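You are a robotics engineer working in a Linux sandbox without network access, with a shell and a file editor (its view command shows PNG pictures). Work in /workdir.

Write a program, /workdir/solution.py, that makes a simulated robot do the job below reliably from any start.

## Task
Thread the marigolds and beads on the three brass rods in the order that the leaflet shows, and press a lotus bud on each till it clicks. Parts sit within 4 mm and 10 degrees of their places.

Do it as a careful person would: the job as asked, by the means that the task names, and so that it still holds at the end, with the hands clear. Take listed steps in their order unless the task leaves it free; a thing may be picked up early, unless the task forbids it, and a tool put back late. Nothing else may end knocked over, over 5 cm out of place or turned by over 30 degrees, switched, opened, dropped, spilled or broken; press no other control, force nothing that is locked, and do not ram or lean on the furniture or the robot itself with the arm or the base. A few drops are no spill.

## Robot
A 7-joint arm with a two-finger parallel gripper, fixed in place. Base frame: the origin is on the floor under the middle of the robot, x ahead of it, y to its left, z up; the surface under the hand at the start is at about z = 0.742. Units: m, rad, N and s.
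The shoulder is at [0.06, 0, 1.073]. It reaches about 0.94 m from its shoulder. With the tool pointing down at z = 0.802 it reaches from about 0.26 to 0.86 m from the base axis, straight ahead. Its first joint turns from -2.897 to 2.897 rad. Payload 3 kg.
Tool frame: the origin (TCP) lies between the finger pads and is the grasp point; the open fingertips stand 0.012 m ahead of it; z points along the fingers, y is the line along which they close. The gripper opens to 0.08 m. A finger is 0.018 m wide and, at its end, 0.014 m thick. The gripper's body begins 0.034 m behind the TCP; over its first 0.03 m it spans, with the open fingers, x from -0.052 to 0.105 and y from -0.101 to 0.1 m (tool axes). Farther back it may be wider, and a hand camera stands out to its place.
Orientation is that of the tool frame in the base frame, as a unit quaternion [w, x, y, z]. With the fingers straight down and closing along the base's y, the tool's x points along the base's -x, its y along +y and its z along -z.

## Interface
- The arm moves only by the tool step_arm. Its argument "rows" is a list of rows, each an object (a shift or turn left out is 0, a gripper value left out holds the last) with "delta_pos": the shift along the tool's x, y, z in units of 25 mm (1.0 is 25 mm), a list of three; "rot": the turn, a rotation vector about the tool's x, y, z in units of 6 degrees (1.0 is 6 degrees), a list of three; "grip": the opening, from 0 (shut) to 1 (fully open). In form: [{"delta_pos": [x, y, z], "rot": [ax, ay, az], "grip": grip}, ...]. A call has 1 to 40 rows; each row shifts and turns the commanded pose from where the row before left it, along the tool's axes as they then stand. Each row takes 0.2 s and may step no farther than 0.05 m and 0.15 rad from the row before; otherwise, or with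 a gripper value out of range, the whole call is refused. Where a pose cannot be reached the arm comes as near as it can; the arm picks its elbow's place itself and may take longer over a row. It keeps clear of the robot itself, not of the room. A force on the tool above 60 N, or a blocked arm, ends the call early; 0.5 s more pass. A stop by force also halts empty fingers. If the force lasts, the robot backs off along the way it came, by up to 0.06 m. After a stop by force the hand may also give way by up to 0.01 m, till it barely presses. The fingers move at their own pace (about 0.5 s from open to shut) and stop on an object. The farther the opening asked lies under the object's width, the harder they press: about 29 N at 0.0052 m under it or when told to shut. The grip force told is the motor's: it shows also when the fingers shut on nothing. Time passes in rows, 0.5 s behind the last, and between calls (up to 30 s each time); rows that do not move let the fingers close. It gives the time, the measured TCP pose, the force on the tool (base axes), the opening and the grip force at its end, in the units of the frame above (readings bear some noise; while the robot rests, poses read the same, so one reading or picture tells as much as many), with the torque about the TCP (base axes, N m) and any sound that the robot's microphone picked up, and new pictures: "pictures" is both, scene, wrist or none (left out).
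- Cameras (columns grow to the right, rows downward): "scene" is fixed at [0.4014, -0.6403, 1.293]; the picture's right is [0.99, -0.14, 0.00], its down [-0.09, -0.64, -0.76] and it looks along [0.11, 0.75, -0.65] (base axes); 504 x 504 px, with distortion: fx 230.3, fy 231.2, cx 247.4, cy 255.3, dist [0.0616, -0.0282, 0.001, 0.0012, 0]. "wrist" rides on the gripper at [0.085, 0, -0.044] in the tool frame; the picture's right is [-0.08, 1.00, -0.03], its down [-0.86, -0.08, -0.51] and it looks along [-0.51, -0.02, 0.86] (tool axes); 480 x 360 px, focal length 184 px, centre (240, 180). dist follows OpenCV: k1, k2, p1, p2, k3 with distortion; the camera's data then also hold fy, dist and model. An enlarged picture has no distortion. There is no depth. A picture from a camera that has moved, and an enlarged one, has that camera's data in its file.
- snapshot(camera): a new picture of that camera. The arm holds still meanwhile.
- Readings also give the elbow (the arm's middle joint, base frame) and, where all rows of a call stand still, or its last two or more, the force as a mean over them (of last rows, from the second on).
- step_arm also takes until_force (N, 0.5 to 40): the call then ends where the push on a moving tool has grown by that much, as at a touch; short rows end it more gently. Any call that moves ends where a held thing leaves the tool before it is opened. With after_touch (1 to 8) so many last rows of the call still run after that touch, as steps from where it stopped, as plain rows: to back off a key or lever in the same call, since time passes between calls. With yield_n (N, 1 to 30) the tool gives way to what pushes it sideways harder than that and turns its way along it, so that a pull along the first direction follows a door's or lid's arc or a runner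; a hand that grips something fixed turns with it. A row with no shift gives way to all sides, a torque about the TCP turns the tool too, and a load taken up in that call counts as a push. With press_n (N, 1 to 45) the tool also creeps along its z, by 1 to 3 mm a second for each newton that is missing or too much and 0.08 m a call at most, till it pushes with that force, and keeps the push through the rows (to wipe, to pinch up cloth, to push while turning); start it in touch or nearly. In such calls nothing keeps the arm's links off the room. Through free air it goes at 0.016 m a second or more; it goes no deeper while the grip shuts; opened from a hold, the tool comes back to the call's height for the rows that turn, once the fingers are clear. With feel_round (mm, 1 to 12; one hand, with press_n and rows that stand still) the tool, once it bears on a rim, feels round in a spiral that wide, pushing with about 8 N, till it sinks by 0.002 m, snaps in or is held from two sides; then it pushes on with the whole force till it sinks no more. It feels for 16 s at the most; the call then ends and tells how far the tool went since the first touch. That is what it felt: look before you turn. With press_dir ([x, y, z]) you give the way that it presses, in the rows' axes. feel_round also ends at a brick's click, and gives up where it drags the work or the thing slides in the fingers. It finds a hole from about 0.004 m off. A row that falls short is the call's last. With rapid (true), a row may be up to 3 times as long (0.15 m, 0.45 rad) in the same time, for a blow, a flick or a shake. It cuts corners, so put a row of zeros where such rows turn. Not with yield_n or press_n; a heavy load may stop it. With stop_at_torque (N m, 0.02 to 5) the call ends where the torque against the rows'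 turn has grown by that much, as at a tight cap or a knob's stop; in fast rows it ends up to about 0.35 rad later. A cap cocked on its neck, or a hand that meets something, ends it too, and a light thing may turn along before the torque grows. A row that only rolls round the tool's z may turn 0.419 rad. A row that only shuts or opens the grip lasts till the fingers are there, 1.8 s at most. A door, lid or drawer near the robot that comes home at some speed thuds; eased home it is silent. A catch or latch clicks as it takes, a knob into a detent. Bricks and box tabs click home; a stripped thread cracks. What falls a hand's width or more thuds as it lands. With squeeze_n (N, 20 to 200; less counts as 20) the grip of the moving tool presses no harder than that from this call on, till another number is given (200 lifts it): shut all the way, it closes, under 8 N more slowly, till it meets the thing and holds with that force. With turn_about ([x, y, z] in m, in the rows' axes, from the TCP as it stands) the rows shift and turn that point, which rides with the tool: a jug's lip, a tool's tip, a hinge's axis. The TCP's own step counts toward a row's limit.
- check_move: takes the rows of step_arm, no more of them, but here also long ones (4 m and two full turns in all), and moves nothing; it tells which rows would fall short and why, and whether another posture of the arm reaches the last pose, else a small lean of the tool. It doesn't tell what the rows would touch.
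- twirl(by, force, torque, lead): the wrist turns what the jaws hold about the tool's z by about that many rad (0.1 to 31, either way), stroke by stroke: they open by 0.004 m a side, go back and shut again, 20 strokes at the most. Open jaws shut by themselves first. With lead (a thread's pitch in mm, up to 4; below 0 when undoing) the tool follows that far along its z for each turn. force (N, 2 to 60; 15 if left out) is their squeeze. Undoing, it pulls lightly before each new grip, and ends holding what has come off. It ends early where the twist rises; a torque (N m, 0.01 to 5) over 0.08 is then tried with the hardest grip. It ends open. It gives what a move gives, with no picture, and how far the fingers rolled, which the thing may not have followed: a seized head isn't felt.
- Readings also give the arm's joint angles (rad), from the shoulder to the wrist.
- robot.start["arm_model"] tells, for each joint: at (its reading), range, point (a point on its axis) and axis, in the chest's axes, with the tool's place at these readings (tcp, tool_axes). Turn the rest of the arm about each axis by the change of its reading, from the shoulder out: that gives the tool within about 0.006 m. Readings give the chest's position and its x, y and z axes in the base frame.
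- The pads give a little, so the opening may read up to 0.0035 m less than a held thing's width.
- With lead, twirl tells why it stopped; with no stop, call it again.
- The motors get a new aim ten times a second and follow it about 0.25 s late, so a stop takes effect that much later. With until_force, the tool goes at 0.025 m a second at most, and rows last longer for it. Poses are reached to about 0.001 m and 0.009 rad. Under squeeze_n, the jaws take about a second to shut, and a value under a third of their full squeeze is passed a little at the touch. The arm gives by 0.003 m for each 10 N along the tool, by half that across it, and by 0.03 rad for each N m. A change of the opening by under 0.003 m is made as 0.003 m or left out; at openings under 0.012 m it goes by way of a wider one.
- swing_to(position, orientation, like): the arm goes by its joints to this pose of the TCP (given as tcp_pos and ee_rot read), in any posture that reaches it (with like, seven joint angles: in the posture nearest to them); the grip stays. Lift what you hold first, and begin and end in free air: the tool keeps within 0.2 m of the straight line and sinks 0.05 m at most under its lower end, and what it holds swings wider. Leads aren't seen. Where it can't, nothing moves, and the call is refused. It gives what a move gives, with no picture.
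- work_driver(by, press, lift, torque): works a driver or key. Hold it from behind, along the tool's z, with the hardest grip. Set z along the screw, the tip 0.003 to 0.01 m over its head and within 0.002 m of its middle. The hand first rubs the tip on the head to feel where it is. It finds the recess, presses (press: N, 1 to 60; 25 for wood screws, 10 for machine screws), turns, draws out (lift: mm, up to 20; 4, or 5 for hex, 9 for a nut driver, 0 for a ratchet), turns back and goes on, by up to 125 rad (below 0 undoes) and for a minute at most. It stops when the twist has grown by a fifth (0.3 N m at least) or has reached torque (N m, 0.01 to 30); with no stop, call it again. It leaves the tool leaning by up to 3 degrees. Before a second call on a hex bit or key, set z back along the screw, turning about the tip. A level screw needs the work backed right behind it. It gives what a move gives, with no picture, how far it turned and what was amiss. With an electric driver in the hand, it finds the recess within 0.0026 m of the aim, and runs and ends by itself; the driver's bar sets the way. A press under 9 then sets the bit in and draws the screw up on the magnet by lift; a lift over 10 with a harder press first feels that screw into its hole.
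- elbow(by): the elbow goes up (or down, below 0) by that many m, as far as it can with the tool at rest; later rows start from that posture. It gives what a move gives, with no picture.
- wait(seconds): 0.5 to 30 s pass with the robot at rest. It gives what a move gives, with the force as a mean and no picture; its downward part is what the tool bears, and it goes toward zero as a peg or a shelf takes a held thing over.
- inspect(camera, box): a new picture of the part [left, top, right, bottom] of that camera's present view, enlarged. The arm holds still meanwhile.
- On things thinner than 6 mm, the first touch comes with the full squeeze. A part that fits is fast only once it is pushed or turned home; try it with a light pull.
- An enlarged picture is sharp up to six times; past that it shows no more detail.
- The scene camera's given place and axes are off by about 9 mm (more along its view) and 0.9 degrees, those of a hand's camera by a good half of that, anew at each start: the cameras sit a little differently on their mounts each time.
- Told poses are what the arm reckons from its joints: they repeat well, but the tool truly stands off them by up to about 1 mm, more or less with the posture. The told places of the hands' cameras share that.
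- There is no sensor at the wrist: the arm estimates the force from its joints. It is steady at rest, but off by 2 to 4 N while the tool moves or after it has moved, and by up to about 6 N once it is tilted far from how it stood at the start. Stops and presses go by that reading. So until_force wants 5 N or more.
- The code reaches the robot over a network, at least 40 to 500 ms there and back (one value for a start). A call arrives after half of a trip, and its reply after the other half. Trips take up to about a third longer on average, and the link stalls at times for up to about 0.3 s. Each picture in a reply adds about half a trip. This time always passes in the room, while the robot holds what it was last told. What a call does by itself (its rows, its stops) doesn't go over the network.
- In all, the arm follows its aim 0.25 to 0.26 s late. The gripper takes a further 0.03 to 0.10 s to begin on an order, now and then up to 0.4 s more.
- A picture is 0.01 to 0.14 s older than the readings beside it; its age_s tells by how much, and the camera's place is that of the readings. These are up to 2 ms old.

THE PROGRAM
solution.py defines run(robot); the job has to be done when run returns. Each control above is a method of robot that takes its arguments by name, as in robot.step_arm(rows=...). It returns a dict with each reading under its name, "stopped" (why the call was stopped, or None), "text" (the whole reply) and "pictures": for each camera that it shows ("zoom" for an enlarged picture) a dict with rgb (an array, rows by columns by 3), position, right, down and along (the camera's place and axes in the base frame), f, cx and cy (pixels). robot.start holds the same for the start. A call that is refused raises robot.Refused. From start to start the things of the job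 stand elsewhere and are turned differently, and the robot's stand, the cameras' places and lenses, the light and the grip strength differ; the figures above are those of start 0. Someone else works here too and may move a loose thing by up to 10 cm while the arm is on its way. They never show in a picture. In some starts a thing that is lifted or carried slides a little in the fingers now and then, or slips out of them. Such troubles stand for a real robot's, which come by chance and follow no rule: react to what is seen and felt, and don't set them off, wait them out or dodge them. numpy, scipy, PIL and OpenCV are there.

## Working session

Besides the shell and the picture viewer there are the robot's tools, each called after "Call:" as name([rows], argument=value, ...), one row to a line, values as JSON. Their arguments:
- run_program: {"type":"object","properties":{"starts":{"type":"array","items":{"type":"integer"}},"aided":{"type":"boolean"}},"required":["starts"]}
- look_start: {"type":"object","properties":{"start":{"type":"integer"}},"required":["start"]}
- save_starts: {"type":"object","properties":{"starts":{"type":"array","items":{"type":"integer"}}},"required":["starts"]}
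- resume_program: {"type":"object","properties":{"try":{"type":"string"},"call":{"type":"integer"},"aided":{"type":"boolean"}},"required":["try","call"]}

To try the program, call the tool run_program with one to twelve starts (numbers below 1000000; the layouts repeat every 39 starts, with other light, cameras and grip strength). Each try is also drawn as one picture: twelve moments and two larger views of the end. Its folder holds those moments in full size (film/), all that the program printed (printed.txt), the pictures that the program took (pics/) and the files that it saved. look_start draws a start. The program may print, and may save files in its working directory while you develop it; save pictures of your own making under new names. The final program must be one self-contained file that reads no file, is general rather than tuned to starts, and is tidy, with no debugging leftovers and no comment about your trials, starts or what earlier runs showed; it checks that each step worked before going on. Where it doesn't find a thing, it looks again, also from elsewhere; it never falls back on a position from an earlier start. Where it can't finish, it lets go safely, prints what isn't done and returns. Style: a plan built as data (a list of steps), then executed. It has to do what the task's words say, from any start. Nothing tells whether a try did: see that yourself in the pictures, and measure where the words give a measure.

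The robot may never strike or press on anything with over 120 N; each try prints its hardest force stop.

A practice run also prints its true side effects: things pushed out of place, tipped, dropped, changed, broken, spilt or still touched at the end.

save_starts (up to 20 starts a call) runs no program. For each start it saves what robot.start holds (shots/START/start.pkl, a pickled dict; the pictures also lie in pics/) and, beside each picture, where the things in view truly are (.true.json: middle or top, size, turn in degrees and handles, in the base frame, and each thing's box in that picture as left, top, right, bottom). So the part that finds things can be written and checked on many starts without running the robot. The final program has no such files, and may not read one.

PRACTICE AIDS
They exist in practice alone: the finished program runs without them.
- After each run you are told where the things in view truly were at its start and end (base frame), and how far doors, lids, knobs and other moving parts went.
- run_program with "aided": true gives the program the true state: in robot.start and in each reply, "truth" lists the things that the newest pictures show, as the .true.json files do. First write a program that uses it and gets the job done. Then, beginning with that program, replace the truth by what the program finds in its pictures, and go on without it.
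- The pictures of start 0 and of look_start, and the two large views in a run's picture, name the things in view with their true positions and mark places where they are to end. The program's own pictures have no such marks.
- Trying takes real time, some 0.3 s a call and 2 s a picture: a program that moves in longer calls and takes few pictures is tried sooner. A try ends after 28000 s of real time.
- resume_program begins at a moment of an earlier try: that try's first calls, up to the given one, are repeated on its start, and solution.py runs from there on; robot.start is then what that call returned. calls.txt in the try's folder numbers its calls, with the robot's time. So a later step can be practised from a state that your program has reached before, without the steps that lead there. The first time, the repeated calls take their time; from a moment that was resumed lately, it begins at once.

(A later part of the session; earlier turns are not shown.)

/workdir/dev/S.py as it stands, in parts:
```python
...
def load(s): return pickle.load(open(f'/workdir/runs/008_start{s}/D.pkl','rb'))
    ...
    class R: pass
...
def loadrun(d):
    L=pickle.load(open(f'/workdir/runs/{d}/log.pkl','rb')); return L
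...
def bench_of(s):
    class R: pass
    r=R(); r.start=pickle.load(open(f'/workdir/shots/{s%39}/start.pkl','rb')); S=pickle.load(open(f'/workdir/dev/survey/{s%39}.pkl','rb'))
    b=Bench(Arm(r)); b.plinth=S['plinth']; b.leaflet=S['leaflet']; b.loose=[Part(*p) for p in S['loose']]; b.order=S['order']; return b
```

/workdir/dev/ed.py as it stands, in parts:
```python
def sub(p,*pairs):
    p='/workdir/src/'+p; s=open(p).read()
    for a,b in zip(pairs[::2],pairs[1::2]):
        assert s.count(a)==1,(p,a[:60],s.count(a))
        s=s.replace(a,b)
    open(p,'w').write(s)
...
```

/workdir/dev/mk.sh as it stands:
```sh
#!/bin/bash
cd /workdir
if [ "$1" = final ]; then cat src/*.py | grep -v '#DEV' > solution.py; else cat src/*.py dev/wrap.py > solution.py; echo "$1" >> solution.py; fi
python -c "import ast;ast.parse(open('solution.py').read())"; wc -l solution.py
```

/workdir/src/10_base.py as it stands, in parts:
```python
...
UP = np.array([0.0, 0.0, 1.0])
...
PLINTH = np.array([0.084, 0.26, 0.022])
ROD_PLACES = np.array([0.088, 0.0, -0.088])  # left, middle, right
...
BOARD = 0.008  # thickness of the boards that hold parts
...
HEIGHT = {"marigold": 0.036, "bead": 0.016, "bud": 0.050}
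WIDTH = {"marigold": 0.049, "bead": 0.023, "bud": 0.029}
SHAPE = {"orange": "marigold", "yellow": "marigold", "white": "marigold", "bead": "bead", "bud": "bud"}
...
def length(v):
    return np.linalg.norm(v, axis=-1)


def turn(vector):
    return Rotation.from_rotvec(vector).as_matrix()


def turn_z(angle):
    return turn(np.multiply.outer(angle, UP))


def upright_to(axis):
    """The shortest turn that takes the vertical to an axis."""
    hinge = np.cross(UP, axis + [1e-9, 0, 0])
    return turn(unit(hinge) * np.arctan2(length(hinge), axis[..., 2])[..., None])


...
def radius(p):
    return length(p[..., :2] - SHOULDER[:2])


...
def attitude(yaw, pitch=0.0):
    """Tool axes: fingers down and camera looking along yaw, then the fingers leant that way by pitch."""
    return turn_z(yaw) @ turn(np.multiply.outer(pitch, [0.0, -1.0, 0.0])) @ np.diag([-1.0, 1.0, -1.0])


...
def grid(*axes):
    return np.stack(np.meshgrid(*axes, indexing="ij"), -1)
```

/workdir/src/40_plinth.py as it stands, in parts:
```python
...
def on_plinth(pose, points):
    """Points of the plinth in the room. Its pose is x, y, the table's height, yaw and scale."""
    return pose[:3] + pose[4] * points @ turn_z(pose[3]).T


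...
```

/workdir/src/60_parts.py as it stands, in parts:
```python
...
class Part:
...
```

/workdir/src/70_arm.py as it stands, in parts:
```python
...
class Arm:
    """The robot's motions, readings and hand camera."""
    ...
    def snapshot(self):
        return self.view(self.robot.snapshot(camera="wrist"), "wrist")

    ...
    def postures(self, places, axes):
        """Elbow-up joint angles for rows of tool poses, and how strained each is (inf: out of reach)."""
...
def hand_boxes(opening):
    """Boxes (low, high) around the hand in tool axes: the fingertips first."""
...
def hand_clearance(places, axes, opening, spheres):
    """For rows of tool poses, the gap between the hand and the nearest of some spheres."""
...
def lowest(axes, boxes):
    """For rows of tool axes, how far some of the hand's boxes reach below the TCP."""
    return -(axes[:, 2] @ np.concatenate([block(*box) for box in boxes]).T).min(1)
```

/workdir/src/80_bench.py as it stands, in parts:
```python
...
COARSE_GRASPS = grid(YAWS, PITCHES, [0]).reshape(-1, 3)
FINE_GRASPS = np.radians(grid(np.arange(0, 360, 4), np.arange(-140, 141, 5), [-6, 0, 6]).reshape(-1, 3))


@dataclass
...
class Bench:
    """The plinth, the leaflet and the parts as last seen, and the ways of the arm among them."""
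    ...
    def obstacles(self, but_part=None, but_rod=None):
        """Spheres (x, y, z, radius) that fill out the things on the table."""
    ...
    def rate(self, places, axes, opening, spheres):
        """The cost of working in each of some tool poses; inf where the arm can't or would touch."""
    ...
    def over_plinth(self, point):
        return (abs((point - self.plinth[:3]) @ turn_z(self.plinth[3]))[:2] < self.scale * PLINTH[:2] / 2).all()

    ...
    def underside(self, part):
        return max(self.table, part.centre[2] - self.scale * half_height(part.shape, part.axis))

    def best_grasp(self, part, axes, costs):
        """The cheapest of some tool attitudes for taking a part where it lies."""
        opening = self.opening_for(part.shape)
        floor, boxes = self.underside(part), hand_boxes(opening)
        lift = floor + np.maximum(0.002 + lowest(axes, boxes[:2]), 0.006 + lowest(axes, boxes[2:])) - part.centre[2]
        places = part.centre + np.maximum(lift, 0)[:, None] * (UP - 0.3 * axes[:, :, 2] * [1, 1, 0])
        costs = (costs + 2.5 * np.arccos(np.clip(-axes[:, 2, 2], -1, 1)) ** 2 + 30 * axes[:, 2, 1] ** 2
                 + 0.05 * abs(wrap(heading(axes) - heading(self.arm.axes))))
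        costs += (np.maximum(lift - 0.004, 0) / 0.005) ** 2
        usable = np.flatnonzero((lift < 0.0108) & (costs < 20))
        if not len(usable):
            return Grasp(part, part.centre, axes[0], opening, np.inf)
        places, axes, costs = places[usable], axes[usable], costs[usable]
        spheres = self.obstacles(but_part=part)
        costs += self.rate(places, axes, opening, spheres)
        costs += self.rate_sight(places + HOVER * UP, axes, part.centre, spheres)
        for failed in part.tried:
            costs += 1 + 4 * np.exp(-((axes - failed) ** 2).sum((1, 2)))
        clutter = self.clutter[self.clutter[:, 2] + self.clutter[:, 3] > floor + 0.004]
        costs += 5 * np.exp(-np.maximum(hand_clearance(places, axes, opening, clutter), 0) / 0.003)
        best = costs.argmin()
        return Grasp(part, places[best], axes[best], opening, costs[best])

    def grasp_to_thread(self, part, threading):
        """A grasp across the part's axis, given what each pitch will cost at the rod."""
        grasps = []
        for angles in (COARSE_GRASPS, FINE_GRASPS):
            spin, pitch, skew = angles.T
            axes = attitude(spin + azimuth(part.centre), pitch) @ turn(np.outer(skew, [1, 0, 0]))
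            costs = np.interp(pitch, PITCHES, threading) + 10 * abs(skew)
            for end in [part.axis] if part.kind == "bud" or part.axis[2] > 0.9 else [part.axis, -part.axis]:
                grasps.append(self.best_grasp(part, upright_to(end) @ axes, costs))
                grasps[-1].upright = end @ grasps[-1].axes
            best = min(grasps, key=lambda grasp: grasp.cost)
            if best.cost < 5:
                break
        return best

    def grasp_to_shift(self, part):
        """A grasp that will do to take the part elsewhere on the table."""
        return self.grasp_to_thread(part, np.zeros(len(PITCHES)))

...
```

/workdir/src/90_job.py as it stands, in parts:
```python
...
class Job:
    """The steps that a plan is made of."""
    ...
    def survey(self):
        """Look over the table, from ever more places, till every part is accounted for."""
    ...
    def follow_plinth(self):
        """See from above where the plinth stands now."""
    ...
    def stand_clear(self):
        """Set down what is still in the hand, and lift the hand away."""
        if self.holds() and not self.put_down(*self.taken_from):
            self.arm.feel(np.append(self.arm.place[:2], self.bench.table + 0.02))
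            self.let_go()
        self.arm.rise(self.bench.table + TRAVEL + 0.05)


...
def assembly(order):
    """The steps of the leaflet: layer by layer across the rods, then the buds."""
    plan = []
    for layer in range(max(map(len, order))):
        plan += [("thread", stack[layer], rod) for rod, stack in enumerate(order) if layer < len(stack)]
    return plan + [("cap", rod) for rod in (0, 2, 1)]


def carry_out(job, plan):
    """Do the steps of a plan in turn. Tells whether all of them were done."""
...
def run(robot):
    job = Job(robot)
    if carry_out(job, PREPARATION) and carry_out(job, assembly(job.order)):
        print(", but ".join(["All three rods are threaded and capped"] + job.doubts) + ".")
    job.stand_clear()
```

```bash
cd /workdir && cat src/70_arm.py && cat dev/S.py
```

```text
# ---------------------------------------------------------------- the arm

FINGER_END = 0.012  # how far the fingertips stand ahead of the TCP
NEAREST = 0.37  # least reach at which the raised hand turns freely
STIFFNESS = 2000  # of the arm along the tool (N/m)
# Spheres round the wrist and forearm: how far back from the wrist, how far to the side, radius.
FOREARM = np.array([[0, 0, 0.056], [0, 0.04, 0.056], [0, 0.082, 0.056], [0.06, 0.09, 0.04], [0.12, 0.08, 0.04],
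                    [0.18, 0.05, 0.052], [0.22, 0, 0.062], [0.30, 0, 0.062]])


class Arm:
    """The robot's motions, readings and hand camera."""

    def __init__(self, robot):
        self.robot = robot
        self.model = {name: np.array(value) for name, value in robot.start["arm_model"].items()}
        self.chest = np.array(robot.start["chest position"])
        self.clicked = False
        self.read(robot.start)
        self.mount = np.zeros(6)
        self.white = {"wrist": np.ones(3), "zoom": np.ones(3)}
        picture = dict(robot.start["pictures"]["wrist"])
        picture["position"] = picture["position"] - self.place
        picture.update({name: picture[name] @ self.axes for name in ("position", "right", "down", "along")})
        self.camera = View(picture)  # in the tool's frame

    def read(self, reply):
        w, x, y, z = reply["ee_rot"]
        self.place, self.axes = np.array(reply["tcp_pos"]), Rotation.from_quat([x, y, z, w]).as_matrix()
        self.joints, self.opening = np.array(reply["joint angles"]), reply["grip_width"]
        heard = " ".join(line for line in reply["text"].splitlines() if "heard" in line)
        self.clicked |= "snap" in heard or "click" in heard
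        return reply

    def view(self, reply, name):
        return View(reply["pictures"][name], self.axes, self.mount, self.white[name])

    def snapshot(self):
        return self.view(self.robot.snapshot(camera="wrist"), "wrist")

    def zoom(self, point, around):
        """An enlarged picture of what lies within a distance around a point."""
        point = (point - self.place) @ self.axes - self.mount[:3]
        half = np.clip(around * self.camera.pixels_per_metre(point), 30, 178)
        middle = np.clip(self.camera.project(point), half / 2, self.camera.size - half / 2)
        box = np.r_[np.maximum(middle - half, 0), np.minimum(middle + half, self.camera.size)]
        return self.view(self.robot.inspect(camera="wrist", box=[int(edge) for edge in box]), "zoom")

    def chain(self, joints):
        """For rows of joint angles: each joint's point and axis, and the tool's place and axes."""
        axes, shift = np.eye(3)[None], np.tile(self.chest, (len(joints), 1))
        points, hinges = [], []
        for point, hinge, angle in zip(self.model["point"], self.model["axis"], (joints - self.model["at"]).T):
            points.append(shift + axes @ point)
            axes = axes @ turn(np.outer(angle, hinge))
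            hinges.append(axes @ hinge)
            shift = points[-1] - axes @ point
        place, tool = shift + axes @ self.model["tcp"], axes @ self.model["tool_axes"]
        return np.stack(points, 1), np.stack(hinges, 1), place, tool

    def postures(self, places, axes):
        """Elbow-up joint angles for rows of tool poses, and how strained each is (inf: out of reach)."""
        middle, half = self.model["range"].mean(1), np.ptp(self.model["range"], axis=1) / 2
        joints = np.tile([0, 0.3, 0, 2.0, 0, 0.9, 0], (len(places), 1))
        joints[:, 0] = azimuth(places)
        joints[:, 6] = wrap(azimuth(places) - heading(axes), middle[6])
        for _ in range(14):
            points, hinges, place, tool = self.chain(joints)
            miss = np.c_[places - place, 0.2 * Rotation.from_matrix(axes @ tool.transpose(0, 2, 1)).as_rotvec()]
            rates = np.concatenate([np.cross(hinges, place[:, None] - points), 0.2 * hinges], -1)
            wanted = np.clip(joints, middle - half + 0.2, middle + half - 0.2)
            pull = np.where(wanted != joints, 0.05, 0)
            wanted[:, 2], pull[:, 2] = 0, 1e-4
            normal = rates @ rates.transpose(0, 2, 1) + (pull + 1e-4)[:, None] * np.eye(7)
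            step = np.linalg.solve(normal, rates @ miss[..., None] + (pull * (wanted - joints))[..., None])[..., 0]
            joints = joints + step / np.maximum(abs(step).max(1, keepdims=True) / 0.5, 1)
        margin = half - abs(joints - middle)
        stretch = length(points[:, 4] - SHOULDER)
        fold = radius(places - 0.21 * axes[:, :, 2])  # how near the wrist passes the shoulder on its way up
        strain = (joints[:, 2] ** 2 + 0.2 * joints[:, 4] ** 2 + np.exp(1 - margin / 0.2).sum(1)
                  + np.exp((stretch - 0.7) / 0.015) + np.exp((0.335 - fold) / 0.012))
        reached = (length(miss) < 0.004) & (margin.min(1) > 0.1) & (stretch < 0.7165) & (fold > 0.31)
        return joints, np.where(reached, strain, np.inf)

    def swing(self, place, axes, joints, splits=2):
        """Go by the joints to a pose, in shorter legs if that is refused. Tells whether the tool got there."""
        x, y, z, w = Rotation.from_matrix(axes).as_quat()
        try:
            self.read(self.robot.swing_to(position=place.tolist(), orientation=[w, x, y, z], like=joints.tolist()))
        except self.robot.Refused:
            halfway = (self.joints + joints) / 2
            _, _, (spot,), (tool,) = self.chain(halfway[None])
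            spot[2] = max(spot[2], min(self.place[2], place[2]))
            return (splits > 0 and self.swing(spot, tool, halfway, splits - 1)
                    and self.swing(place, axes, joints, splits - 1))
        return self.is_at(place, axes)

    def is_at(self, place, axes):
        return length(self.place - place) < 0.004 and Rotation.from_matrix(self.axes.T @ axes).magnitude() < 0.04

    def move(self, place, axes=None, pace=0.035, **options):
        """Go straight to a pose, by at most pace (m) a row. Tells whether the tool got there."""
        axes = self.axes if axes is None else axes
        shift, twist = place - self.place, Rotation.from_matrix(self.axes.T @ axes).as_rotvec()
        count = int(np.clip(np.ceil(max(length(shift) / pace, length(twist) / 0.12)), 1, 40))
        rows = [{"delta_pos": (shift / count @ self.axes @ turn(twist * k / count) / 0.025).tolist(),
                 "rot": (twist / count / np.radians(6)).tolist()} for k in range(count)]
        reply = self.read(self.robot.step_arm(rows=rows, **options))
        return not reply["stopped"] and self.is_at(place, axes)

    def feel(self, place, axes=None, force=6):
        """Go slowly, and stop at a touch."""
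        return self.move(place, axes, pace=0.0045, until_force=force)

    def above(self, place, axes, height):
        """The place at a height over a pose, or as near it as the arm reaches; its joint angles and strain."""
        reaches = max(radius(place), NEAREST) - np.array([0, 0.02, 0.04])
        tops = np.array([polar(azimuth(place), reach, max(height, place[2])) for reach in reaches])
        joints, strain = self.postures(tops, np.tile(axes, (len(tops), 1, 1)))
        first = np.isfinite(strain).argmax()
        return tops[first], joints[first], strain[first]

    def rise(self, height):
        """Go up to a height. Tells whether the tool got there, or nearly."""
        top, _, _ = self.above(self.place, self.axes, height)
        for goal in [bend(self.place, top)] + [top] * 2:
            if self.place[2] < goal[2] - 0.004:
                self.move(goal)
        return self.place[2] > height - 0.015

    def jaws(self, opening, **options):
        self.read(self.robot.step_arm(rows=[{"grip": float(np.clip(opening / 0.08, 0, 1))}], **options))


def bend(place, top):
    """Where the way up from a place to a top that lies off to one side leaves the vertical."""
    aside = length((top - place)[:2])
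    return top if aside < 0.001 else np.append(place[:2], max(place[2], top[2] - 0.14 - 0.5 * aside))


def hand_boxes(opening):
    """Boxes (low, high) around the hand in tool axes: the fingertips first."""
    gap = opening / 2
    return np.array([[[-0.009, gap, -0.010], [0.009, gap + 0.014, 0.012]],
                     [[-0.009, -gap - 0.014, -0.010], [0.009, -gap, 0.012]],
                     [[-0.011, gap, -0.034], [0.011, gap + 0.026, -0.012]],
                     [[-0.011, -gap - 0.026, -0.034], [0.011, -gap, -0.012]],
                     [[-0.034, -0.102, -0.155], [0.032, 0.102, -0.034]],  # body
                     [[-0.053, -0.020, -0.100], [0.000, 0.020, -0.044]],  # bracket
                     [[0.000, -0.020, -0.100], [0.090, 0.020, -0.044]],  # camera
                     [[0.080, -0.022, -0.100], [0.115, 0.022, -0.055]],
                     [[-0.046, -0.046, -0.290], [0.046, 0.046, -0.100]]])  # wrist


def hand_clearance(places, axes, opening, spheres):
    """For rows of tool poses, the gap between the hand and the nearest of some spheres."""
    gaps = np.full(len(places), 0.2)
    if len(spheres):
        local = ((spheres[:, :3] - places[:, None]) @ axes).astype(np.float32)
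        for low, high in hand_boxes(opening).astype(np.float32):
            outside = np.maximum(np.maximum(low - local, local - high), 0)
            gaps = np.minimum(gaps, (np.sqrt(np.einsum("nmk,nmk->nm", outside, outside)) - spheres[:, 3]).min(1))
    return gaps


def line_clearance(point, lines, spheres):
    """For rows of lines that start at a point, the gap to the nearest of some spheres."""
    offsets = spheres[:, :3] - point
    along = np.clip(lines @ offsets.T / length(lines)[:, None] ** 2, 0, 1)
    return (length(offsets - along[..., None] * lines[:, None]) - spheres[:, 3]).min(1)


def link_clearance(points, hinges, spheres, floor):
    """For rows of joint points and axes, the gap between the wrist or forearm and the spheres or the table."""
    back, aside, size = FOREARM.T
    spots = points[:, None, 4] - back[:, None] * hinges[:, None, 4] + aside[:, None] * hinges[:, None, 5]
    gaps = (length(spots[:, :, None] - spheres[:, :3]) - spheres[:, 3]).min(2)
    return (np.minimum(gaps, spots[..., 2] - floor) - size).min(1)


def lowest(axes, boxes):
    """For rows of tool axes, how far some of the hand's boxes reach below the TCP."""
    return -(axes[:, 2] @ np.concatenate([block(*box) for box in boxes]).T).min(1)


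import glob,pickle,json,sys,time
from PIL import Image
for _f in sorted(glob.glob('/workdir/src/*.py')): exec(compile(open(_f).read(),_f,'exec'))
np.set_printoptions(precision=4,suppress=True,linewidth=160)
SET=(0,1,2,3,4,6,11,14,17,19,21,26)
def q2R(q): return Rotation.from_quat([q[1],q[2],q[3],q[0]]).as_matrix()
def load(s): return pickle.load(open(f'/workdir/runs/008_start{s}/D.pkl','rb'))
def sheet(ims,n,out='view/a.png',sz=None):
    ims=[np.clip(i*255,0,255).astype(np.uint8) if i.dtype!=np.uint8 else i for i in ims]
    ims=[np.dstack([i]*3) if i.ndim==2 else i for i in ims]
    if sz: ims=[cv2.resize(i,sz,interpolation=cv2.INTER_AREA) for i in ims]
    H=max(i.shape[0] for i in ims);W=max(i.shape[1] for i in ims)
    ims=[np.pad(i,((0,H-i.shape[0]),(0,W-i.shape[1]),(0,0))) for i in ims]
    while len(ims)%n: ims.append(ims[0]*0)
    Image.fromarray(np.vstack([np.hstack(ims[i:i+n]) for i in range(0,len(ims),n)])).save('/workdir/'+out)
def topview(b,txt='',size=480,half=.4,hand=None):
    im=np.full((size,size,3),255,np.uint8); a=azimuth(b.plinth[:3]); c=polar(a,radius(b.plinth[:3])+.1,0); k=size/2/half
    def uv(p):
        q=(p-c)@turn_z(a); return (int(size/2-q[1]*k),int(size/2-q[0]*k))
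    for r in(.7,.8,.88): cv2.circle(im,uv(SHOULDER),int(r*k),(200,200,200))
    for s in sorted(b.obstacles().tolist(),key=lambda s:s[2]):
        h=int(np.clip((s[2]-b.table)/.25*255,0,255)); cv2.circle(im,uv(np.array(s[:3])),max(1,int(s[3]*k)),(h,150,255-h),-1)
    for p in b.loose:
        cv2.putText(im,p.kind[:3],uv(p.centre),0,.4,(0,0,0)); cv2.line(im,uv(p.centre),uv(p.centre-.04*p.axis),(0,160,0),2)
    if hand:
        for bx in hand_boxes(hand[2]): cv2.polylines(im,[cv2.convexHull(np.array([uv(q) for q in hand[0]+block(*bx)@hand[1].T]))],True,(255,0,0))
    cv2.putText(im,txt,(5,20),0,.7,(0,0,0)); return im
def bench_from_truth(s,T=None,leaf=None):
    class R: pass
    r=R(); r.start=pickle.load(open(f'/workdir/shots/{s%39}/start.pkl','rb')); pl=T[0]
    b=Bench(Arm(r)); b.plinth=np.array([*pl['centre'][:2],pl['foot_top_z'][0],np.radians(pl['yaw']+90),pl['size'][0]/.26]); b.leaflet=leaf
    for t in T:
        k={'silk marigold':'orange','gilt bead':'bead','lotus bud':'bud'}.get(t['name'])
        if k: b.loose.append(Part(k,np.array(t['centre']),UP if t['tilt']<45 else -turn_z(np.radians(t['yaw']))[:,0]))
    return b
def log(*a,**k): pass
def loadrun(d):
    L=pickle.load(open(f'/workdir/runs/{d}/log.pkl','rb')); return L
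def pic(L,i):
    n,k,e=L['calls'][i]; name,p=next(iter(e['pictures'].items())); p=dict(p,rgb=cv2.imdecode(p['rgb'],1))
    j=i
    while j>=0 and 'ee_rot' not in L['calls'][j][2]: j-=1
    o=L['calls'][j][2] if j>=0 else L['start']; S=L['survey'] or dict(mount=np.zeros(6),white={})
    v=View(p,q2R(o['ee_rot']),S['mount'],S['white'].get(name,np.ones(3))); v.o=o; v.truth=e.get('truth'); return v
def draw(v,part,scale,c=(0,255,255),im=None,reach=None):
    im=v.raw.copy() if im is None else im
    axes=upright_to(part.axis); place=lambda p:part.centre+scale*p@axes.T
    for piece in pieces_of(part.kind,unit(v.place-part.centre)@axes):
        _,px,_=outline(v,piece,place)
        for p in px: cv2.circle(im,tuple((p*8-4).astype(int)),10,c,-1,cv2.LINE_AA,3)
        if reach:
            e=find_edges(v,piece,place,reach)
            if e is not None:
                for p,w in zip(e[1],e[3]):
                    if w>0: cv2.circle(im,tuple((p*8-4).astype(int)),10,(0,0,255),-1,cv2.LINE_AA,3)
    return im
def truthpart(v,near,kind):
    t=min([t for t in v.truth if SHAPE[kind] in t['name']],key=lambda t:length(np.subtract(t['centre'],near)))
    return Part(kind,np.array(t['centre']),UP),t
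def truescale(L): return L['start']['truth'][0]['size'][0]/.26
def bench_of(s):
    class R: pass
    r=R(); r.start=pickle.load(open(f'/workdir/shots/{s%39}/start.pkl','rb')); S=pickle.load(open(f'/workdir/dev/survey/{s%39}.pkl','rb'))
    b=Bench(Arm(r)); b.plinth=S['plinth']; b.leaflet=S['leaflet']; b.loose=[Part(*p) for p in S['loose']]; b.order=S['order']; return b
```

```bash
cd /workdir && sed -n 1,60p src/10_base.py && sed -n 1,30p src/40_plinth.py && grep -h "LOST" runs/*/log.txt | head -20; grep -l LOST runs/*/log.txt; ls runs | wc -l
```

```text
"""Thread marigolds and beads on three rods as the leaflet shows, and cap each rod with a bud."""

from collections import Counter
from copy import copy
from dataclasses import dataclass

import cv2
import numpy as np
from scipy import ndimage
from scipy.optimize import least_squares
from scipy.spatial.transform import Rotation

UP = np.array([0.0, 0.0, 1.0])
SHOULDER = np.array([0.06, 0.0, 1.073])
ROUGH_TABLE = 0.742  # serves only until the table has been measured

# Sizes of the kit (m). All are multiplied by the scale that is measured on the plinth.
PLINTH = np.array([0.084, 0.26, 0.022])
ROD_PLACES = np.array([0.088, 0.0, -0.088])  # left, middle, right
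ROD_HEIGHTS = np.array([0.1228, 0.191, 0.1228])
ROD_TIPS = np.c_[np.zeros(3), ROD_PLACES, ROD_HEIGHTS]
ROD_RADIUS, ROD_TAPER, ROD_END = 0.0025, 0.005, 0.001
BOARD = 0.008  # thickness of the boards that hold parts
SOCKET_DEPTH = 0.012
HEIGHT = {"marigold": 0.036, "bead": 0.016, "bud": 0.050}
WIDTH = {"marigold": 0.049, "bead": 0.023, "bud": 0.029}
SHAPE = {"orange": "marigold", "yellow": "marigold", "white": "marigold", "bead": "bead", "bud": "bud"}


class GiveUp(Exception):
    """The job cannot be carried on."""


# ---------------------------------------------------------------- geometry

def unit(v):
    return v / np.maximum(np.linalg.norm(v, axis=-1, keepdims=True), 1e-12)


def length(v):
    return np.linalg.norm(v, axis=-1)


def turn(vector):
    return Rotation.from_rotvec(vector).as_matrix()


def turn_z(angle):
    return turn(np.multiply.outer(angle, UP))


def upright_to(axis):
    """The shortest turn that takes the vertical to an axis."""
    hinge = np.cross(UP, axis + [1e-9, 0, 0])
    return turn(unit(hinge) * np.arctan2(length(hinge), axis[..., 2])[..., None])


def wrap(angle, about=0.0):
    return (angle - about + np.pi) % (2 * np.pi) - np.pi + about

# ---------------------------------------------------------------- the plinth and its rods

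SLAB = Piece(block(PLINTH * [-0.5, -0.5, 0], PLINTH * [0.5, 0.5, 1]), capped(redness, 0.03, 0.3), 0.0008, 80)


def locate_plinth(views, near, span):
    """Best place (x, y, yaw) for the plinth's red top around a point, and how well it matches."""
    cell = 0.004
    offsets = np.arange(-span - 0.16, span + 0.16, cell)
    points = grid(near[0] + offsets, near[1] + offsets, [near[2] + 0.015])[:, :, 0]
    shown = [view.shows(points) for view in views]
    red = sum(np.clip(redness(view.colour_of(points)) / 0.15 - 0.6, 0, 1) * seen for view, seen in zip(views, shown))
    red = (red / np.maximum(sum(shown), 1)).astype(np.float32)
    around = grid(*[np.arange(-40, 41) * cell] * 2)
    allowed = (length(points[..., :2] - near[:2]) < span) & (radius(points) > 0.25) & (radius(points) < 0.8)
    best = (-1, None)
    for yaw in np.radians(np.arange(0, 180, 3)):
        beyond = (abs(around @ turn_z(yaw)[:2, :2]) - PLINTH[:2] / 2).max(-1)
        top, rim = beyond < 0, (beyond > 0.004) & (beyond < 0.024)
        match = cv2.filter2D(red, -1, (top / top.sum() - rim / rim.sum()).astype(np.float32)) * allowed
        spot = points[np.unravel_index(match.argmax(), match.shape)]
        if match.max() > best[0]:
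            best = (match.max(), np.array([spot[0], spot[1], wrap(2 * yaw, 2 * azimuth(spot)) / 2]))
    return best[1], best[0]


def on_plinth(pose, points):
    """Points of the plinth in the room. Its pose is x, y, the table's height, yaw and scale."""
    return pose[:3] + pose[4] * points @ turn_z(pose[3]).T

63 55s LOST bud [0.805, 0.2995, 0.8128]
264 346s LOST bead [0.596, 0.394, 0.9396]
569 708s LOST bead [0.5958, 0.3944, 0.9398]
874 1068s LOST bead [0.597, 0.3936, 0.9397]
1860 2286s LOST bead [0.665, 0.2306, 0.9392]
2504 3066s LOST yellow [0.6658, 0.2295, 0.9391]
2715 3328s LOST white [0.6296, 0.3118, 1.0086]
2897 3548s LOST white [0.6311, 0.3125, 1.0089]
3210 3938s LOST white [0.6313, 0.3109, 1.0076]
152 168s LOST bead [0.5425, 0.3664, 0.9319]
220 237s LOST bead [0.5431, 0.3676, 0.9324]
335 349s LOST bead [0.5434, 0.3678, 0.9312]
569 595s LOST bead [0.6604, 0.2393, 0.9321]
158 195s LOST bead [0.5033, 0.0983, 0.9312]
222 266s LOST bead [0.5021, 0.0985, 0.9307]
292 345s LOST bead [0.5025, 0.0974, 0.93]
412 490s LOST bead [0.5198, -0.0747, 0.9304]
561 676s LOST yellow [0.5203, -0.0748, 0.9302]
648 778s LOST white [0.5111, 0.0118, 0.9985]
705 842s LOST white [0.5123, 0.0095, 0.999]
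runs/014_start14/log.txt
runs/017_start14/log.txt
runs/017_start24/log.txt
runs/017_start25/log.txt
runs/017_start27/log.txt
runs/018_start58/log.txt
runs/018_start63/log.txt
runs/019_start75/log.txt
runs/020_start107/log.txt
90
```

```bash
cd /workdir && nproc && ls dev/survey | tr '\n' ' ' && cat > dev/shut.py <<'E'
import sys; sys.path.insert(0,'dev')
from S import *
from multiprocessing import Pool
s=int(sys.argv[1]); kind=sys.argv[2]; stage=int(sys.argv[3])
b=bench_of(s); b.loose=[]; b.stacks=[st[:stage] for st in b.order]
xs=np.arange(-.12,.121,.012); ys=np.arange(-.21,.211,.015)
def f(xy):
    x,y=xy
    p=on_plinth(b.plinth,np.array([x,y,0])); shape=SHAPE[kind]; r=WIDTH[shape]/2
    on=b.over_plinth(p)
    if not on and abs(x)<.042+r and abs(y)<.13+r: return '  .'
    if on and min(np.hypot(x,y-q) for q in ROD_PLACES)<.02+r: return '  o'
    p[2]+=b.scale*(HEIGHT[shape]/2+on*PLINTH[2])
    part=Part(kind,p,UP); b.loose=[part]
    c=b.grasp_to_shift(part).cost
    return '  #' if np.isinf(c) else '%3d'%c
with Pool(8) as P: R=P.map(f,[(x,y) for x in xs[::-1] for y in ys[::-1]])
print(s,kind,stage,'reach',radius(b.plinth))
for i in range(len(xs)): print(''.join(R[i*len(ys):(i+1)*len(ys)]))
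E
export OMP_NUM_THREADS=1; time python dev/shut.py 0 bead 4
```

```text
2
0.pkl 1.pkl 10.pkl 11.pkl 12.pkl 13.pkl 14.pkl 15.pkl 16.pkl 17.pkl 18.pkl 19.pkl 2.pkl 20.pkl 21.pkl 22.pkl 23.pkl 24.pkl 25.pkl 26.pkl 27.pkl 28.pkl 29.pkl 3.pkl 30.pkl 31.pkl 32.pkl 33.pkl 34.pkl 35.pkl 36.pkl 37.pkl 38.pkl 4.pkl 5.pkl 6.pkl 7.pkl 8.pkl 9.pkl 0 bead 4 reach 0.5095523018659456
  7 12  #  #  9 12  #  8  4  3  4  6  4  4  3  1  2  1  2  2  1  1  1  0  0  0  0  0  0
  4  5  6  5  5  4  9  5  5  4  4  5  5  4  3  2  2  3  2  2  1  1  1  1  0  0  0  0  0
  2  2  2  1  1  4  6  7  5  3  4  4  6  5  3  2  2  2  2  2  1  1  1  0  0  0  0  0  0
  1  1  1  1  1  4  6  8  5  3  4  4  6  7  5  3  2  2  2  2  2  2  1  1  0  0  0  0  0
  1  1  0  1  1  2  4  8  9  8  8  5  4  5  8  6  3  3  3  2  2  2  2  1  0  0  0  0  0
  0  0  0  1  3  4 10  #  #  # 11  7 10  9  7  6  6  5  5  5  5  5  3  2  1  0  0  0  0
  0  0  1  2  3  .  .  .  .  .  .  .  .  .  .  .  .  .  .  .  .  .  .  .  1  1  0  0  0
  0  0  1  2  4  .  8  #  # 16 12 12  #  #  #  # 11 11 12 12 13 11  7  .  2  1  0  0  0
  0  0  1  2  5  . 12  o  o  o  #  #  #  o  o  o  #  #  #  o  o  o 11  .  4  1  0  0  0
  0  0  1  3  5  . 14  o  o  o  o  #  #  o  o  o  #  #  o  o  o  o 14  .  4  1  0  0  0
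  0  0  1  2  5  . 14  o  o  o  o  #  o  o  o  o  o  #  o  o  o  o 14  .  4  1  0  0  0
  0  0  1  2  5  . 14  o  o  o  o  #  #  o  o  o  #  #  o  o  o  o 14  .  4  1  0  0  0
  0  0  1  2  5  . 12  o  o  o  #  #  #  o  o  o  #  #  #  o  o  o 12  .  3  1  0  0  0
  0  0  1  2  4  .  8 12  #  #  #  #  #  #  #  #  #  #  #  #  # 15 10  .  2  1  0  0  0
  0  0  0  1  2  .  .  .  .  .  .  .  .  .  .  .  .  .  .  .  .  .  .  .  1  1  0  0  0
  0  0  0  1  1  2  4  5  5  5  5  4  5  5  6  5  6  4  5  6  6  5  4  2  1  0  0  0  0
  0  0  0  0  1  1  2  2  3  2  2  2  3  3  3  3  3  2  2  3  3  2  2  1  1  0  0  0  0
  0  0  0  0  0  1  1  1  1  1  1  1  1  2  2  2  1  1  1  1  1  1  1  1  0  0  0  0  0
  0  0  0  0  0  0  0  1  1  1  1  1  1  1  1  1  1  1  1  1  1  1  1  0  0  0  0  0  0
  0  0  0  0  0  0  0  0  0  0  0  0  0  0  1  1  1  0  1  1  1  0  0  0  0  0  0  0  0
  0  0  0  0  0  0  0  0  0  0  0  0  0  0  0  1  1  1  1  1  0  0  0  0  0  0  0  0  0
real	0m40.417s
user	1m12.654s
sys	0m3.972s
```

```bash
cd /workdir && sed -n 1,14p runs/020_start107/log.txt | cut -c1-200; sed -n 160,182p runs/020_start107/log.txt | cut -c1-200; cat > dev/c107.py <<'E'
import sys; sys.path.insert(0,'dev')
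from S import *
L=loadrun('020_start107'); S_=L['survey']
class R: pass
r=R(); r.start=pickle.load(open(f'/workdir/shots/29/start.pkl','rb'))
b=Bench(Arm(r)); b.plinth=S_['plinth'].copy(); b.leaflet=S_['leaflet']; b.order=S_['order']
b.plinth[:2]=[.619,.344]
b.stacks=[st[:4] for st in b.order]
part=Part('bead',np.array([.7146,.2483,.7422]),UP); b.loose=[part]
print(b.plinth,(part.centre-b.plinth[:3])@turn_z(b.plinth[3])/b.scale)
print(b.grasp_to_shift(part).cost)
for skews in ([0],[-6,0,6],np.arange(-30,31,6)):
  A=np.radians(grid(np.arange(0,360,4),np.arange(-80,81,5),skews).reshape(-1,3))
  spin,pitch,skew=A.T
  axes=attitude(spin+b.plinth[3],pitch)@turn(np.outer(skew,[1,0,0]))
  for extra in (.014,.008):
    op=b.scale*.023+extra; boxes=hand_boxes(op); floor=b.underside(part)
    lift=floor+np.maximum(.002+lowest(axes,boxes[:2]),.006+lowest(axes,boxes[2:]))-part.centre[2]
    places=part.centre+np.maximum(lift,0)[:,None]*(UP-.3*axes[:,:,2]*[1,1,0])
    u=np.flatnonzero(lift<.0108); sp=b.obstacles(but_part=part); near=sp[length(sp[:,:3]-part.centre)<.32]
    g=hand_clearance(places[u],axes[u],op,near); o=np.argsort(-g)[:400]
    j,st=b.arm.postures(places[u][o],axes[u][o])
    print(len(skews),extra,[(np.degrees(A[u][k]).round().tolist(),round(float(g[k])*1000,1),round(s,1)) for k,s in zip(o[:3],st)],'| reachable',[(np.degrees(A[u][k]).round().tolist(),round(float(g[k])*1000,1),round(s,1)) for k,s in zip(o,st) if np.isfinite(s)][:3])
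E
python dev/c107.py
```

```text
0 0s STEP ('measure_plinth',)
29 22s plinth [0.6209, 0.3444, 0.7347, 0.7442, 0.929] [1.8, 2.4, 2.5, 5.1, -6.7, -4.6] [0.1051, 0.1225, 0.0392, 0.1128, 0.0398, 0.0568, 0.03, 0.1765, 0.1148, 0.1312, 0.0895, 0.1033]
29 22s STEP ('read_leaflet',)
32 27s leaflet [0.7659, 0.4784, 0.7353, 0.8265, 1.0944, 1.0031] [['orange', 'bead', 'yellow'], ['bead', 'yellow', 'bead', 'white', 'bead', 'orange'], ['orange', 'bead', 'yellow']]
35 31s leaflet [0.7661, 0.4783, 0.7352, 0.8274, 1.0941, 1.0033] [['orange', 'bead', 'yellow'], ['bead', 'yellow', 'bead', 'white', 'bead', 'orange'], ['orange', 'bead', 'yellow']]
35 31s STEP ('survey',)
53 48s confirm bud [0.5968, 0.0147, 0.7522] [True]
55 51s confirm bead [0.7697, 0.1244, 0.7459] [True]
57 53s confirm bead [0.7472, 0.3764, 0.7459] [True]
59 56s confirm yellow [0.4841, 0.5024, 0.7552] [True]
61 58s confirm orange [0.2239, 0.6505, 0.7552] [True]
61 58s survey {} 15
61 58s STEP ('make_room',)
61 58s later [3.1, 0.6, 0.6, 0.6, 0.7, 0.5, 16.0, 4.3, 0.4, 0.5, 0.2, 0.9, 0.2, 0.1, 0.1]
367 482s tip 1 0.96 [0.7891, 1.004, 0.0]
369 484s in hand 0.74 [-0.3424, -0.1056, 0.7522] [-0.0078, -0.0008, 0.0001]
372 489s engage [0.0, 0.0] [-0.2, 0.3, -39.5] 38.6 0.0399 -inf
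375 491s sits [0.88, 0.07, 0.53]
375 491s STEP ('thread', 'bead', 1)
375 491s SHIFT bead [0.7133, 0.2478, 0.7459]
378 496s measure bead 0.005 0.78 [0.7146, 0.2483, 0.7422] [-0.0314, -0.0241, 0.9992]
378 496s grasp inf [0.0, -40.0] 0.7
378 496s SHIFT bead [0.7146, 0.2483, 0.7422]
380 498s measure bead 0.005 0.79 [0.7148, 0.2483, 0.7422] [-0.0274, -0.016, 0.9995]
380 498s grasp inf [0.0, -40.0] 0.7
380 498s SHIFT bead [0.7148, 0.2483, 0.7422]
382 501s measure bead 0.005 0.85 [0.7145, 0.2484, 0.7422] [-0.022, -0.0303, 0.9993]
382 501s grasp inf [0.0, -40.0] 0.7
446 566s confirm bead [0.7704, -0.6642, 0.7459] []
446 566s survey {'bead': 1} 5
510 633s confirm bead [0.7698, -0.6633, 0.7459] []
510 633s survey {'bead': 1} 5
510 633s SHIFT bead [0.7099, 0.2466, 0.7459]
512 637s measure bead 0.005 0.86 [0.7152, 0.2484, 0.7422] [-0.0213, -0.0297, 0.9993]
512 637s grasp inf [0.0, -40.0] 0.701
576 701s confirm bead [0.7716, -0.6642, 0.7459] []
576 701s survey {'bead': 1} 5
[0.619  0.344  0.7347 0.7442 0.929 ] [ 0.0059 -0.1455  0.008 ]
inf
1 0.014 [([88.0, 25.0, 0.0], 0.0, np.float64(0.2)), ([92.0, 25.0, 0.0], -0.0, np.float64(0.2)), ([88.0, 30.0, 0.0], -0.8, np.float64(0.3))] | reachable [([88.0, 25.0, 0.0], 0.0, np.float64(0.2)), ([92.0, 25.0, 0.0], -0.0, np.float64(0.2)), ([88.0, 30.0, 0.0], -0.8, np.float64(0.3))]
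1 0.008 [([88.0, 25.0, 0.0], 0.0, np.float64(0.2)), ([92.0, 25.0, 0.0], -0.0, np.float64(0.2)), ([88.0, 30.0, 0.0], -0.8, np.float64(0.3))] | reachable [([88.0, 25.0, 0.0], 0.0, np.float64(0.2)), ([92.0, 25.0, 0.0], -0.0, np.float64(0.2)), ([88.0, 30.0, 0.0], -0.8, np.float64(0.3))]
3 0.014 [([88.0, 25.0, 0.0], 0.0, np.float64(0.2)), ([92.0, 25.0, 0.0], -0.0, np.float64(0.2)), ([88.0, 30.0, 0.0], -0.8, np.float64(0.3))] | reachable [([88.0, 25.0, 0.0], 0.0, np.float64(0.2)), ([92.0, 25.0, 0.0], -0.0, np.float64(0.2)), ([88.0, 30.0, 0.0], -0.8, np.float64(0.3))]
3 0.008 [([88.0, 25.0, 0.0], 0.0, np.float64(0.2)), ([92.0, 25.0, 0.0], -0.0, np.float64(0.2)), ([88.0, 30.0, 0.0], -0.8, np.float64(0.3))] | reachable [([88.0, 25.0, 0.0], 0.0, np.float64(0.2)), ([92.0, 25.0, 0.0], -0.0, np.float64(0.2)), ([88.0, 30.0, 0.0], -0.8, np.float64(0.3))]
11 0.014 [([88.0, 25.0, 0.0], 0.0, np.float64(0.2)), ([92.0, 25.0, 0.0], -0.0, np.float64(0.2)), ([88.0, 30.0, 0.0], -0.8, np.float64(0.3))] | reachable [([88.0, 25.0, 0.0], 0.0, np.float64(0.2)), ([92.0, 25.0, 0.0], -0.0, np.float64(0.2)), ([88.0, 30.0, 0.0], -0.8, np.float64(0.3))]
11 0.008 [([88.0, 25.0, 0.0], 0.0, np.float64(0.2)), ([92.0, 25.0, 0.0], -0.0, np.float64(0.2)), ([88.0, 30.0, 0.0], -0.8, np.float64(0.3))] | reachable [([88.0, 25.0, 0.0], 0.0, np.float64(0.2)), ([92.0, 25.0, 0.0], -0.0, np.float64(0.2)), ([88.0, 30.0, 0.0], -0.8, np.float64(0.3))]
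```

```bash
cd /workdir && cat > dev/shut2.py <<'E'
import sys; sys.path.insert(0,'dev')
from S import *
from multiprocessing import Pool
s=int(sys.argv[1]); kind=sys.argv[2]; stage=int(sys.argv[3])
b=bench_of(s); b.loose=[]; b.stacks=[st[:stage] for st in b.order]
shape=SHAPE[kind]; r=WIDTH[shape]/2
xs=np.r_[-.042-r-.02,-.042-r-.01,-.042-r-.001,np.arange(-.036,.037,.012),.042+r+.001,.042+r+.01,.042+r+.02]; ys=np.r_[np.arange(0,.125,.015),.13+r+.001,.13+r+.01]
A=np.radians(grid(np.arange(0,360,5),np.arange(-90,91,5)).reshape(-1,2)); AX=attitude(A[:,0]+b.plinth[3],A[:,1])
def best(part,offs,extra,bodyfloor):
    op=b.scale*WIDTH[shape]+extra; boxes=hand_boxes(op); floor=b.underside(part)
    lift=np.maximum(floor+.002+lowest(AX,boxes[:2]),(min(floor,b.table+BOARD) if bodyfloor else floor)+.006+lowest(AX,boxes[2:]))-part.centre[2]
    u=lift<.0108; axes=AX[u]; lift=lift[u]; sp=b.obstacles(but_part=part)
    for o in offs:
        places=part.centre+np.maximum(lift,0)[:,None]*(UP-.3*axes[:,:,2]*[1,1,0])+o*np.cross(axes[:,:,1],UP)
        if np.isfinite(b.rate(places,axes,op,sp)).any(): return True
    return False
def f(xy):
    x,y=xy
    p=on_plinth(b.plinth,np.array([x,y,0]))
    on=b.over_plinth(p)
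    if on and min(np.hypot(x,y-q) for q in ROD_PLACES)<.016+r: return '  o'
    p[2]+=b.scale*(HEIGHT[shape]/2+on*PLINTH[2])
    part=Part(kind,p,UP); b.loose=[part]
    for name,a in (('.',([0],.014,0)),('f',([0],.014,1)),('s',([-.005,.005],.014,1)),('n',([0,-.005,.005],.007,1)),('S',([-.008,.008],.007,1))):
        if best(part,*a): return '  '+name
    return '  #'
with Pool(2) as P: R=P.map(f,[(x,y) for x in xs[::-1] for y in ys[::-1]])
print(s,kind,stage,'reach',radius(b.plinth), ys[::-1].round(3))
for i in range(len(xs)): print('%6.3f'%xs[::-1][i],''.join(R[i*len(ys):(i+1)*len(ys)]))
E
export OMP_NUM_THREADS=1; time python dev/shut2.py 0 bead 4;  python dev/shut2.py 29 bead 4; python dev/shut2.py 29 orange 3
```

```text
0 bead 4 reach 0.5095523018659456 [0.152 0.143 0.12  0.105 0.09  0.075 0.06  0.045 0.03  0.015 0.   ]
 0.074   .  .  .  .  .  .  .  .  .  .  .
 0.064   .  .  .  s  #  S  .  .  s  .  .
 0.055   .  .  #  #  #  #  #  s  .  S  s
 0.036   .  .  .  #  S  S  .  .  s  s  s
 0.024   .  .  .  #  o  o  #  #  #  #  o
 0.012   .  .  .  o  o  o  #  #  #  o  o
 0.000   .  .  .  o  o  o  #  #  #  o  o
-0.012   .  .  .  o  o  o  #  #  #  o  o
-0.024   .  .  .  s  o  o  #  #  #  #  o
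-0.036   .  .  .  .  s  #  #  s  n  #  #
-0.055   .  .  .  .  .  .  .  .  .  .  .
-0.064   .  .  .  .  .  .  .  .  .  .  .
-0.074   .  .  .  .  .  .  .  .  .  .  .
29 bead 4 reach 0.6585852297150097 [0.152 0.143 0.12  0.105 0.09  0.075 0.06  0.045 0.03  0.015 0.   ]
 0.074   .  .  .  .  .  .  .  .  .  .  .
 0.064   .  .  .  .  .  .  .  .  .  .  .
 0.055   .  .  .  s  s  s  s  s  s  s  s
 0.036   .  .  .  s  #  #  #  s  #  #  #
 0.024   .  s  f  #  o  o  #  #  #  #  o
 0.012   .  s  s  o  o  o  #  #  #  o  o
 0.000   .  s  f  o  o  o  #  #  #  o  o
-0.012   .  s  s  o  o  o  #  #  #  o  o
-0.024   .  s  f  #  o  o  #  #  #  #  o
-0.036   .  .  .  f  s  s  s  s  S  S  S
-0.055   .  .  .  s  s  s  s  s  s  s  s
-0.064   .  .  .  .  .  .  .  .  .  .  .
-0.074   .  .  .  .  .  .  .  .  .  .  .
29 orange 3 reach 0.6585852297150097 [0.164 0.156 0.12  0.105 0.09  0.075 0.06  0.045 0.03  0.015 0.   ]
 0.087   .  .  .  .  .  .  .  .  .  .  .
 0.076   .  .  .  .  .  .  .  .  .  .  .
 0.068   .  .  .  .  .  .  .  .  .  .  .
 0.036   .  .  .  o  o  o  #  S  S  o  o
 0.024   .  .  o  o  o  o  o  #  o  o  o
 0.012   .  .  o  o  o  o  o  #  o  o  o
 0.000   .  .  o  o  o  o  o  #  o  o  o
-0.012   .  .  o  o  o  o  o  #  o  o  o
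-0.024   .  .  o  o  o  o  o  #  o  o  o
-0.036   .  .  .  o  o  o  s  s  s  o  o
-0.068   .  .  .  .  .  .  .  .  .  .  .
-0.076   .  .  .  .  .  .  .  .  .  .  .
-0.087   .  .  .  .  .  .  .  .  .  .  .
real	0m22.617s
user	0m42.540s
sys	0m1.167s
```

```bash
cd /workdir && cat dev/wrap.py dev/ed.py dev/odd.sh
```

```text
import pickle as _pk, traceback as _tb
np.set_printoptions(precision=3, suppress=True, linewidth=200, legacy='1.25')
_L=[]; _T=[]; _S={'truth':[], 'clock':0, 'all':[]}
def log(*a, ask=None):
    s=' '.join(str(x.round(4 if abs(x).max()<1.2 else 1).tolist()) if isinstance(x,np.ndarray) and x.size else str(x) for x in a)
    if ask is not None:
        c=[t for t in _S['truth'] if ask.shape in t['name'] and 'board' not in t['name'] and 'leaf' not in t['name']]
        if c:
            t=min(c,key=lambda t:length(ask.centre-t['centre'])); s+=' ERR %s tilt %s'%(((ask.centre-t['centre'])*1000).round(1).tolist(),t['tilt'])
    _T.append('%d %.0fs %s'%(len(_L),_S['clock'],s))
class _Spy:
    def __init__(s,r): s.r=r; s.start=r.start; s.Refused=r.Refused
    def __getattr__(s,n):
        def f(**k):
            try: o=getattr(s.r,n)(**k)
            except s.r.Refused as e: log('REFUSED',n,e); raise
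            e={a:b for a,b in o.items() if a not in('pictures','text')}
            e['pictures']={c:dict(p,rgb=cv2.imencode('.png',np.asarray(p['rgb']))[1]) for c,p in (o.get('pictures') or {}).items()}
            _L.append((n,k,e)); _S['clock']=o.get('clock',_S['clock'])
            if e['pictures']: _S['truth']=o.get('truth',[])
            h=[l for l in o['text'].split('\n') if 'heard' in l]
            if o.get('stopped') or h: log('!',n,(o.get('stopped') or '')[:110],h)
            return o
        return f
_survey=Job.survey
def _sv(job):
    _S['job']=job; b=job.bench; _survey(job)
    if 'survey' not in _S: _S['survey']=dict(plinth=b.plinth.copy(),leaflet=b.leaflet,loose=[(p.kind,p.centre,p.axis) for p in b.loose],mount=job.arm.mount,white=job.arm.white,order=job.order)
Job.survey=_sv
_assembly=assembly
def assembly(order): return PLAN(_assembly(order))
PLAN=lambda p:p
_run=run
def run(robot):
    try: _run(_Spy(robot))
    except Exception: print(_tb.format_exc()[-700:]); log('CRASH',_tb.format_exc())
    finally:
        st={a:b for a,b in robot.start.items() if a!='pictures'}
        _pk.dump(dict(calls=_L,start=st,survey=_S.get('survey')),open('log.pkl','wb')); open('log.txt','w').write('\n'.join(_T)+'\n')
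def sub(p,*pairs):
    p='/workdir/src/'+p; s=open(p).read()
    for a,b in zip(pairs[::2],pairs[1::2]):
        assert s.count(a)==1,(p,a[:60],s.count(a))
        s=s.replace(a,b)
    open(p,'w').write(s)
def between(p,a,b,new):
    p='/workdir/src/'+p; s=open(p).read(); assert s.count(a)==1,(a,s.count(a)); i=s.index(a); j=s.index(b,i+1) if b else len(s)
    open(p,'w').write(s[:i]+new+s[j:])
#!/bin/bash
cd /workdir
grep -E 'LOST|GONE|SHIFT|REFUSED|CRASH|LOOK|TIGHT|s follow|s top|survey [{].[a-z]|survey [{][}] (1[0-46-9])|engage [[][^0]|engage [[]0.0, [^0]|in hand 0.[012]|measure [a-z]+ [0-9.]+ 0.[012]' runs/$1_*/log.txt | cut -c15-110 | sed 's,/log.txt,,'
```

```bash
cd /workdir && python - <<'E'
import sys; sys.path.insert(0,'dev')
from ed import *
sub('80_bench.py',
'''FINE_GRASPS = np.radians(grid(np.arange(0, 360, 4), np.arange(-140, 141, 5), [-6, 0, 6]).reshape(-1, 3))
''','''FINE_GRASPS = np.radians(grid(np.arange(0, 360, 4), np.arange(-140, 141, 5), [-6, 0, 6]).reshape(-1, 3))
SIDESTEP = 0.004  # how far off a part's middle the fingers may take it where there is little room
''',
'''    def best_grasp(self, part, axes, costs):''','''    def best_grasp(self, part, axes, sidestep, costs):''',
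'''axes[:, :, 2] * [1, 1, 0])
        costs = (costs''','''axes[:, :, 2] * [1, 1, 0])
        places += sidestep * np.cross(axes[:, :, 1], UP)
        ahead = ((part.centre - places) * axes[:, :, 2]).sum(1)
        costs = (costs''',
'''        costs += (np.maximum(lift - 0.004, 0) / 0.005) ** 2
        usable = np.flatnonzero((lift < 0.0108) & (costs < 20))''',
'''        costs += (np.maximum(lift - 0.004, 0) / 0.005) ** 2 + 3 * abs(sidestep) / SIDESTEP
        usable = np.flatnonzero((np.maximum(lift, ahead) < 0.0108) & (costs < 20))''',
'''        for angles in (COARSE_GRASPS, FINE_GRASPS):''',
'''        for angles, sidestep in [(COARSE_GRASPS, 0)] + [(FINE_GRASPS, step) for step in (0, SIDESTEP, -SIDESTEP)]:''',
'''upright_to(end) @ axes, costs))''','''upright_to(end) @ axes, sidestep, costs))''')
E
python dev/c107.py | head -2
cat > dev/res.py <<'E'
"""python dev/res.py RUNDIR NDONE [extra code]: dev build that resumes with NDONE steps of the assembly done"""
import sys,subprocess; sys.path.insert(0,'dev')
from S import *
S_=loadrun(sys.argv[1])['survey']; n=int(sys.argv[2])
code=f'''
def _run(robot):
    robot.start=dict(robot.start); robot.start.update(robot.snapshot(camera="wrist"))
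    robot.start.setdefault("arm_model",{ {k:np.array(v).tolist() for k,v in loadrun(sys.argv[1])['start']['arm_model'].items()} }); robot.start.setdefault("chest position",{list(loadrun(sys.argv[1])['start']['chest position'])})
    job=Job(robot); b=job.bench; job.order={S_['order']}; b.plinth=np.array({S_['plinth'].tolist()}); b.leaflet=np.array({S_['leaflet'].tolist()})
    job.arm.mount=np.array({S_['mount'].tolist()}); job.arm.white={{k:np.array(v) for k,v in { {k:v.tolist() for k,v in S_['white'].items()} }.items()}}
    plan=assembly(job.order)
    for st in plan[:{n}]: b.stacks[st[-1]].append(st[1] if st[0]=="thread" else "bud")
    job.follow_plinth(); job.survey()
    {sys.argv[3] if len(sys.argv)>3 else "pass"}
    print(carry_out(job,plan[{n}:]),job.doubts); job.stand_clear()
'''
subprocess.run(['dev/mk.sh',code])
E
python dev/res.py 020_start107 10; sed -n 374,377p runs/020_start107/calls.txt | cut -c1-150
```

```text
[0.619  0.344  0.7347 0.7442 0.929 ] [ 0.0059 -0.1455  0.008 ]
10.622417810900902
1744 solution.py
374 491.4 s step_arm
375 491.5 s inspect
376 493.7 s step_arm
377 495.5 s swing_to
```

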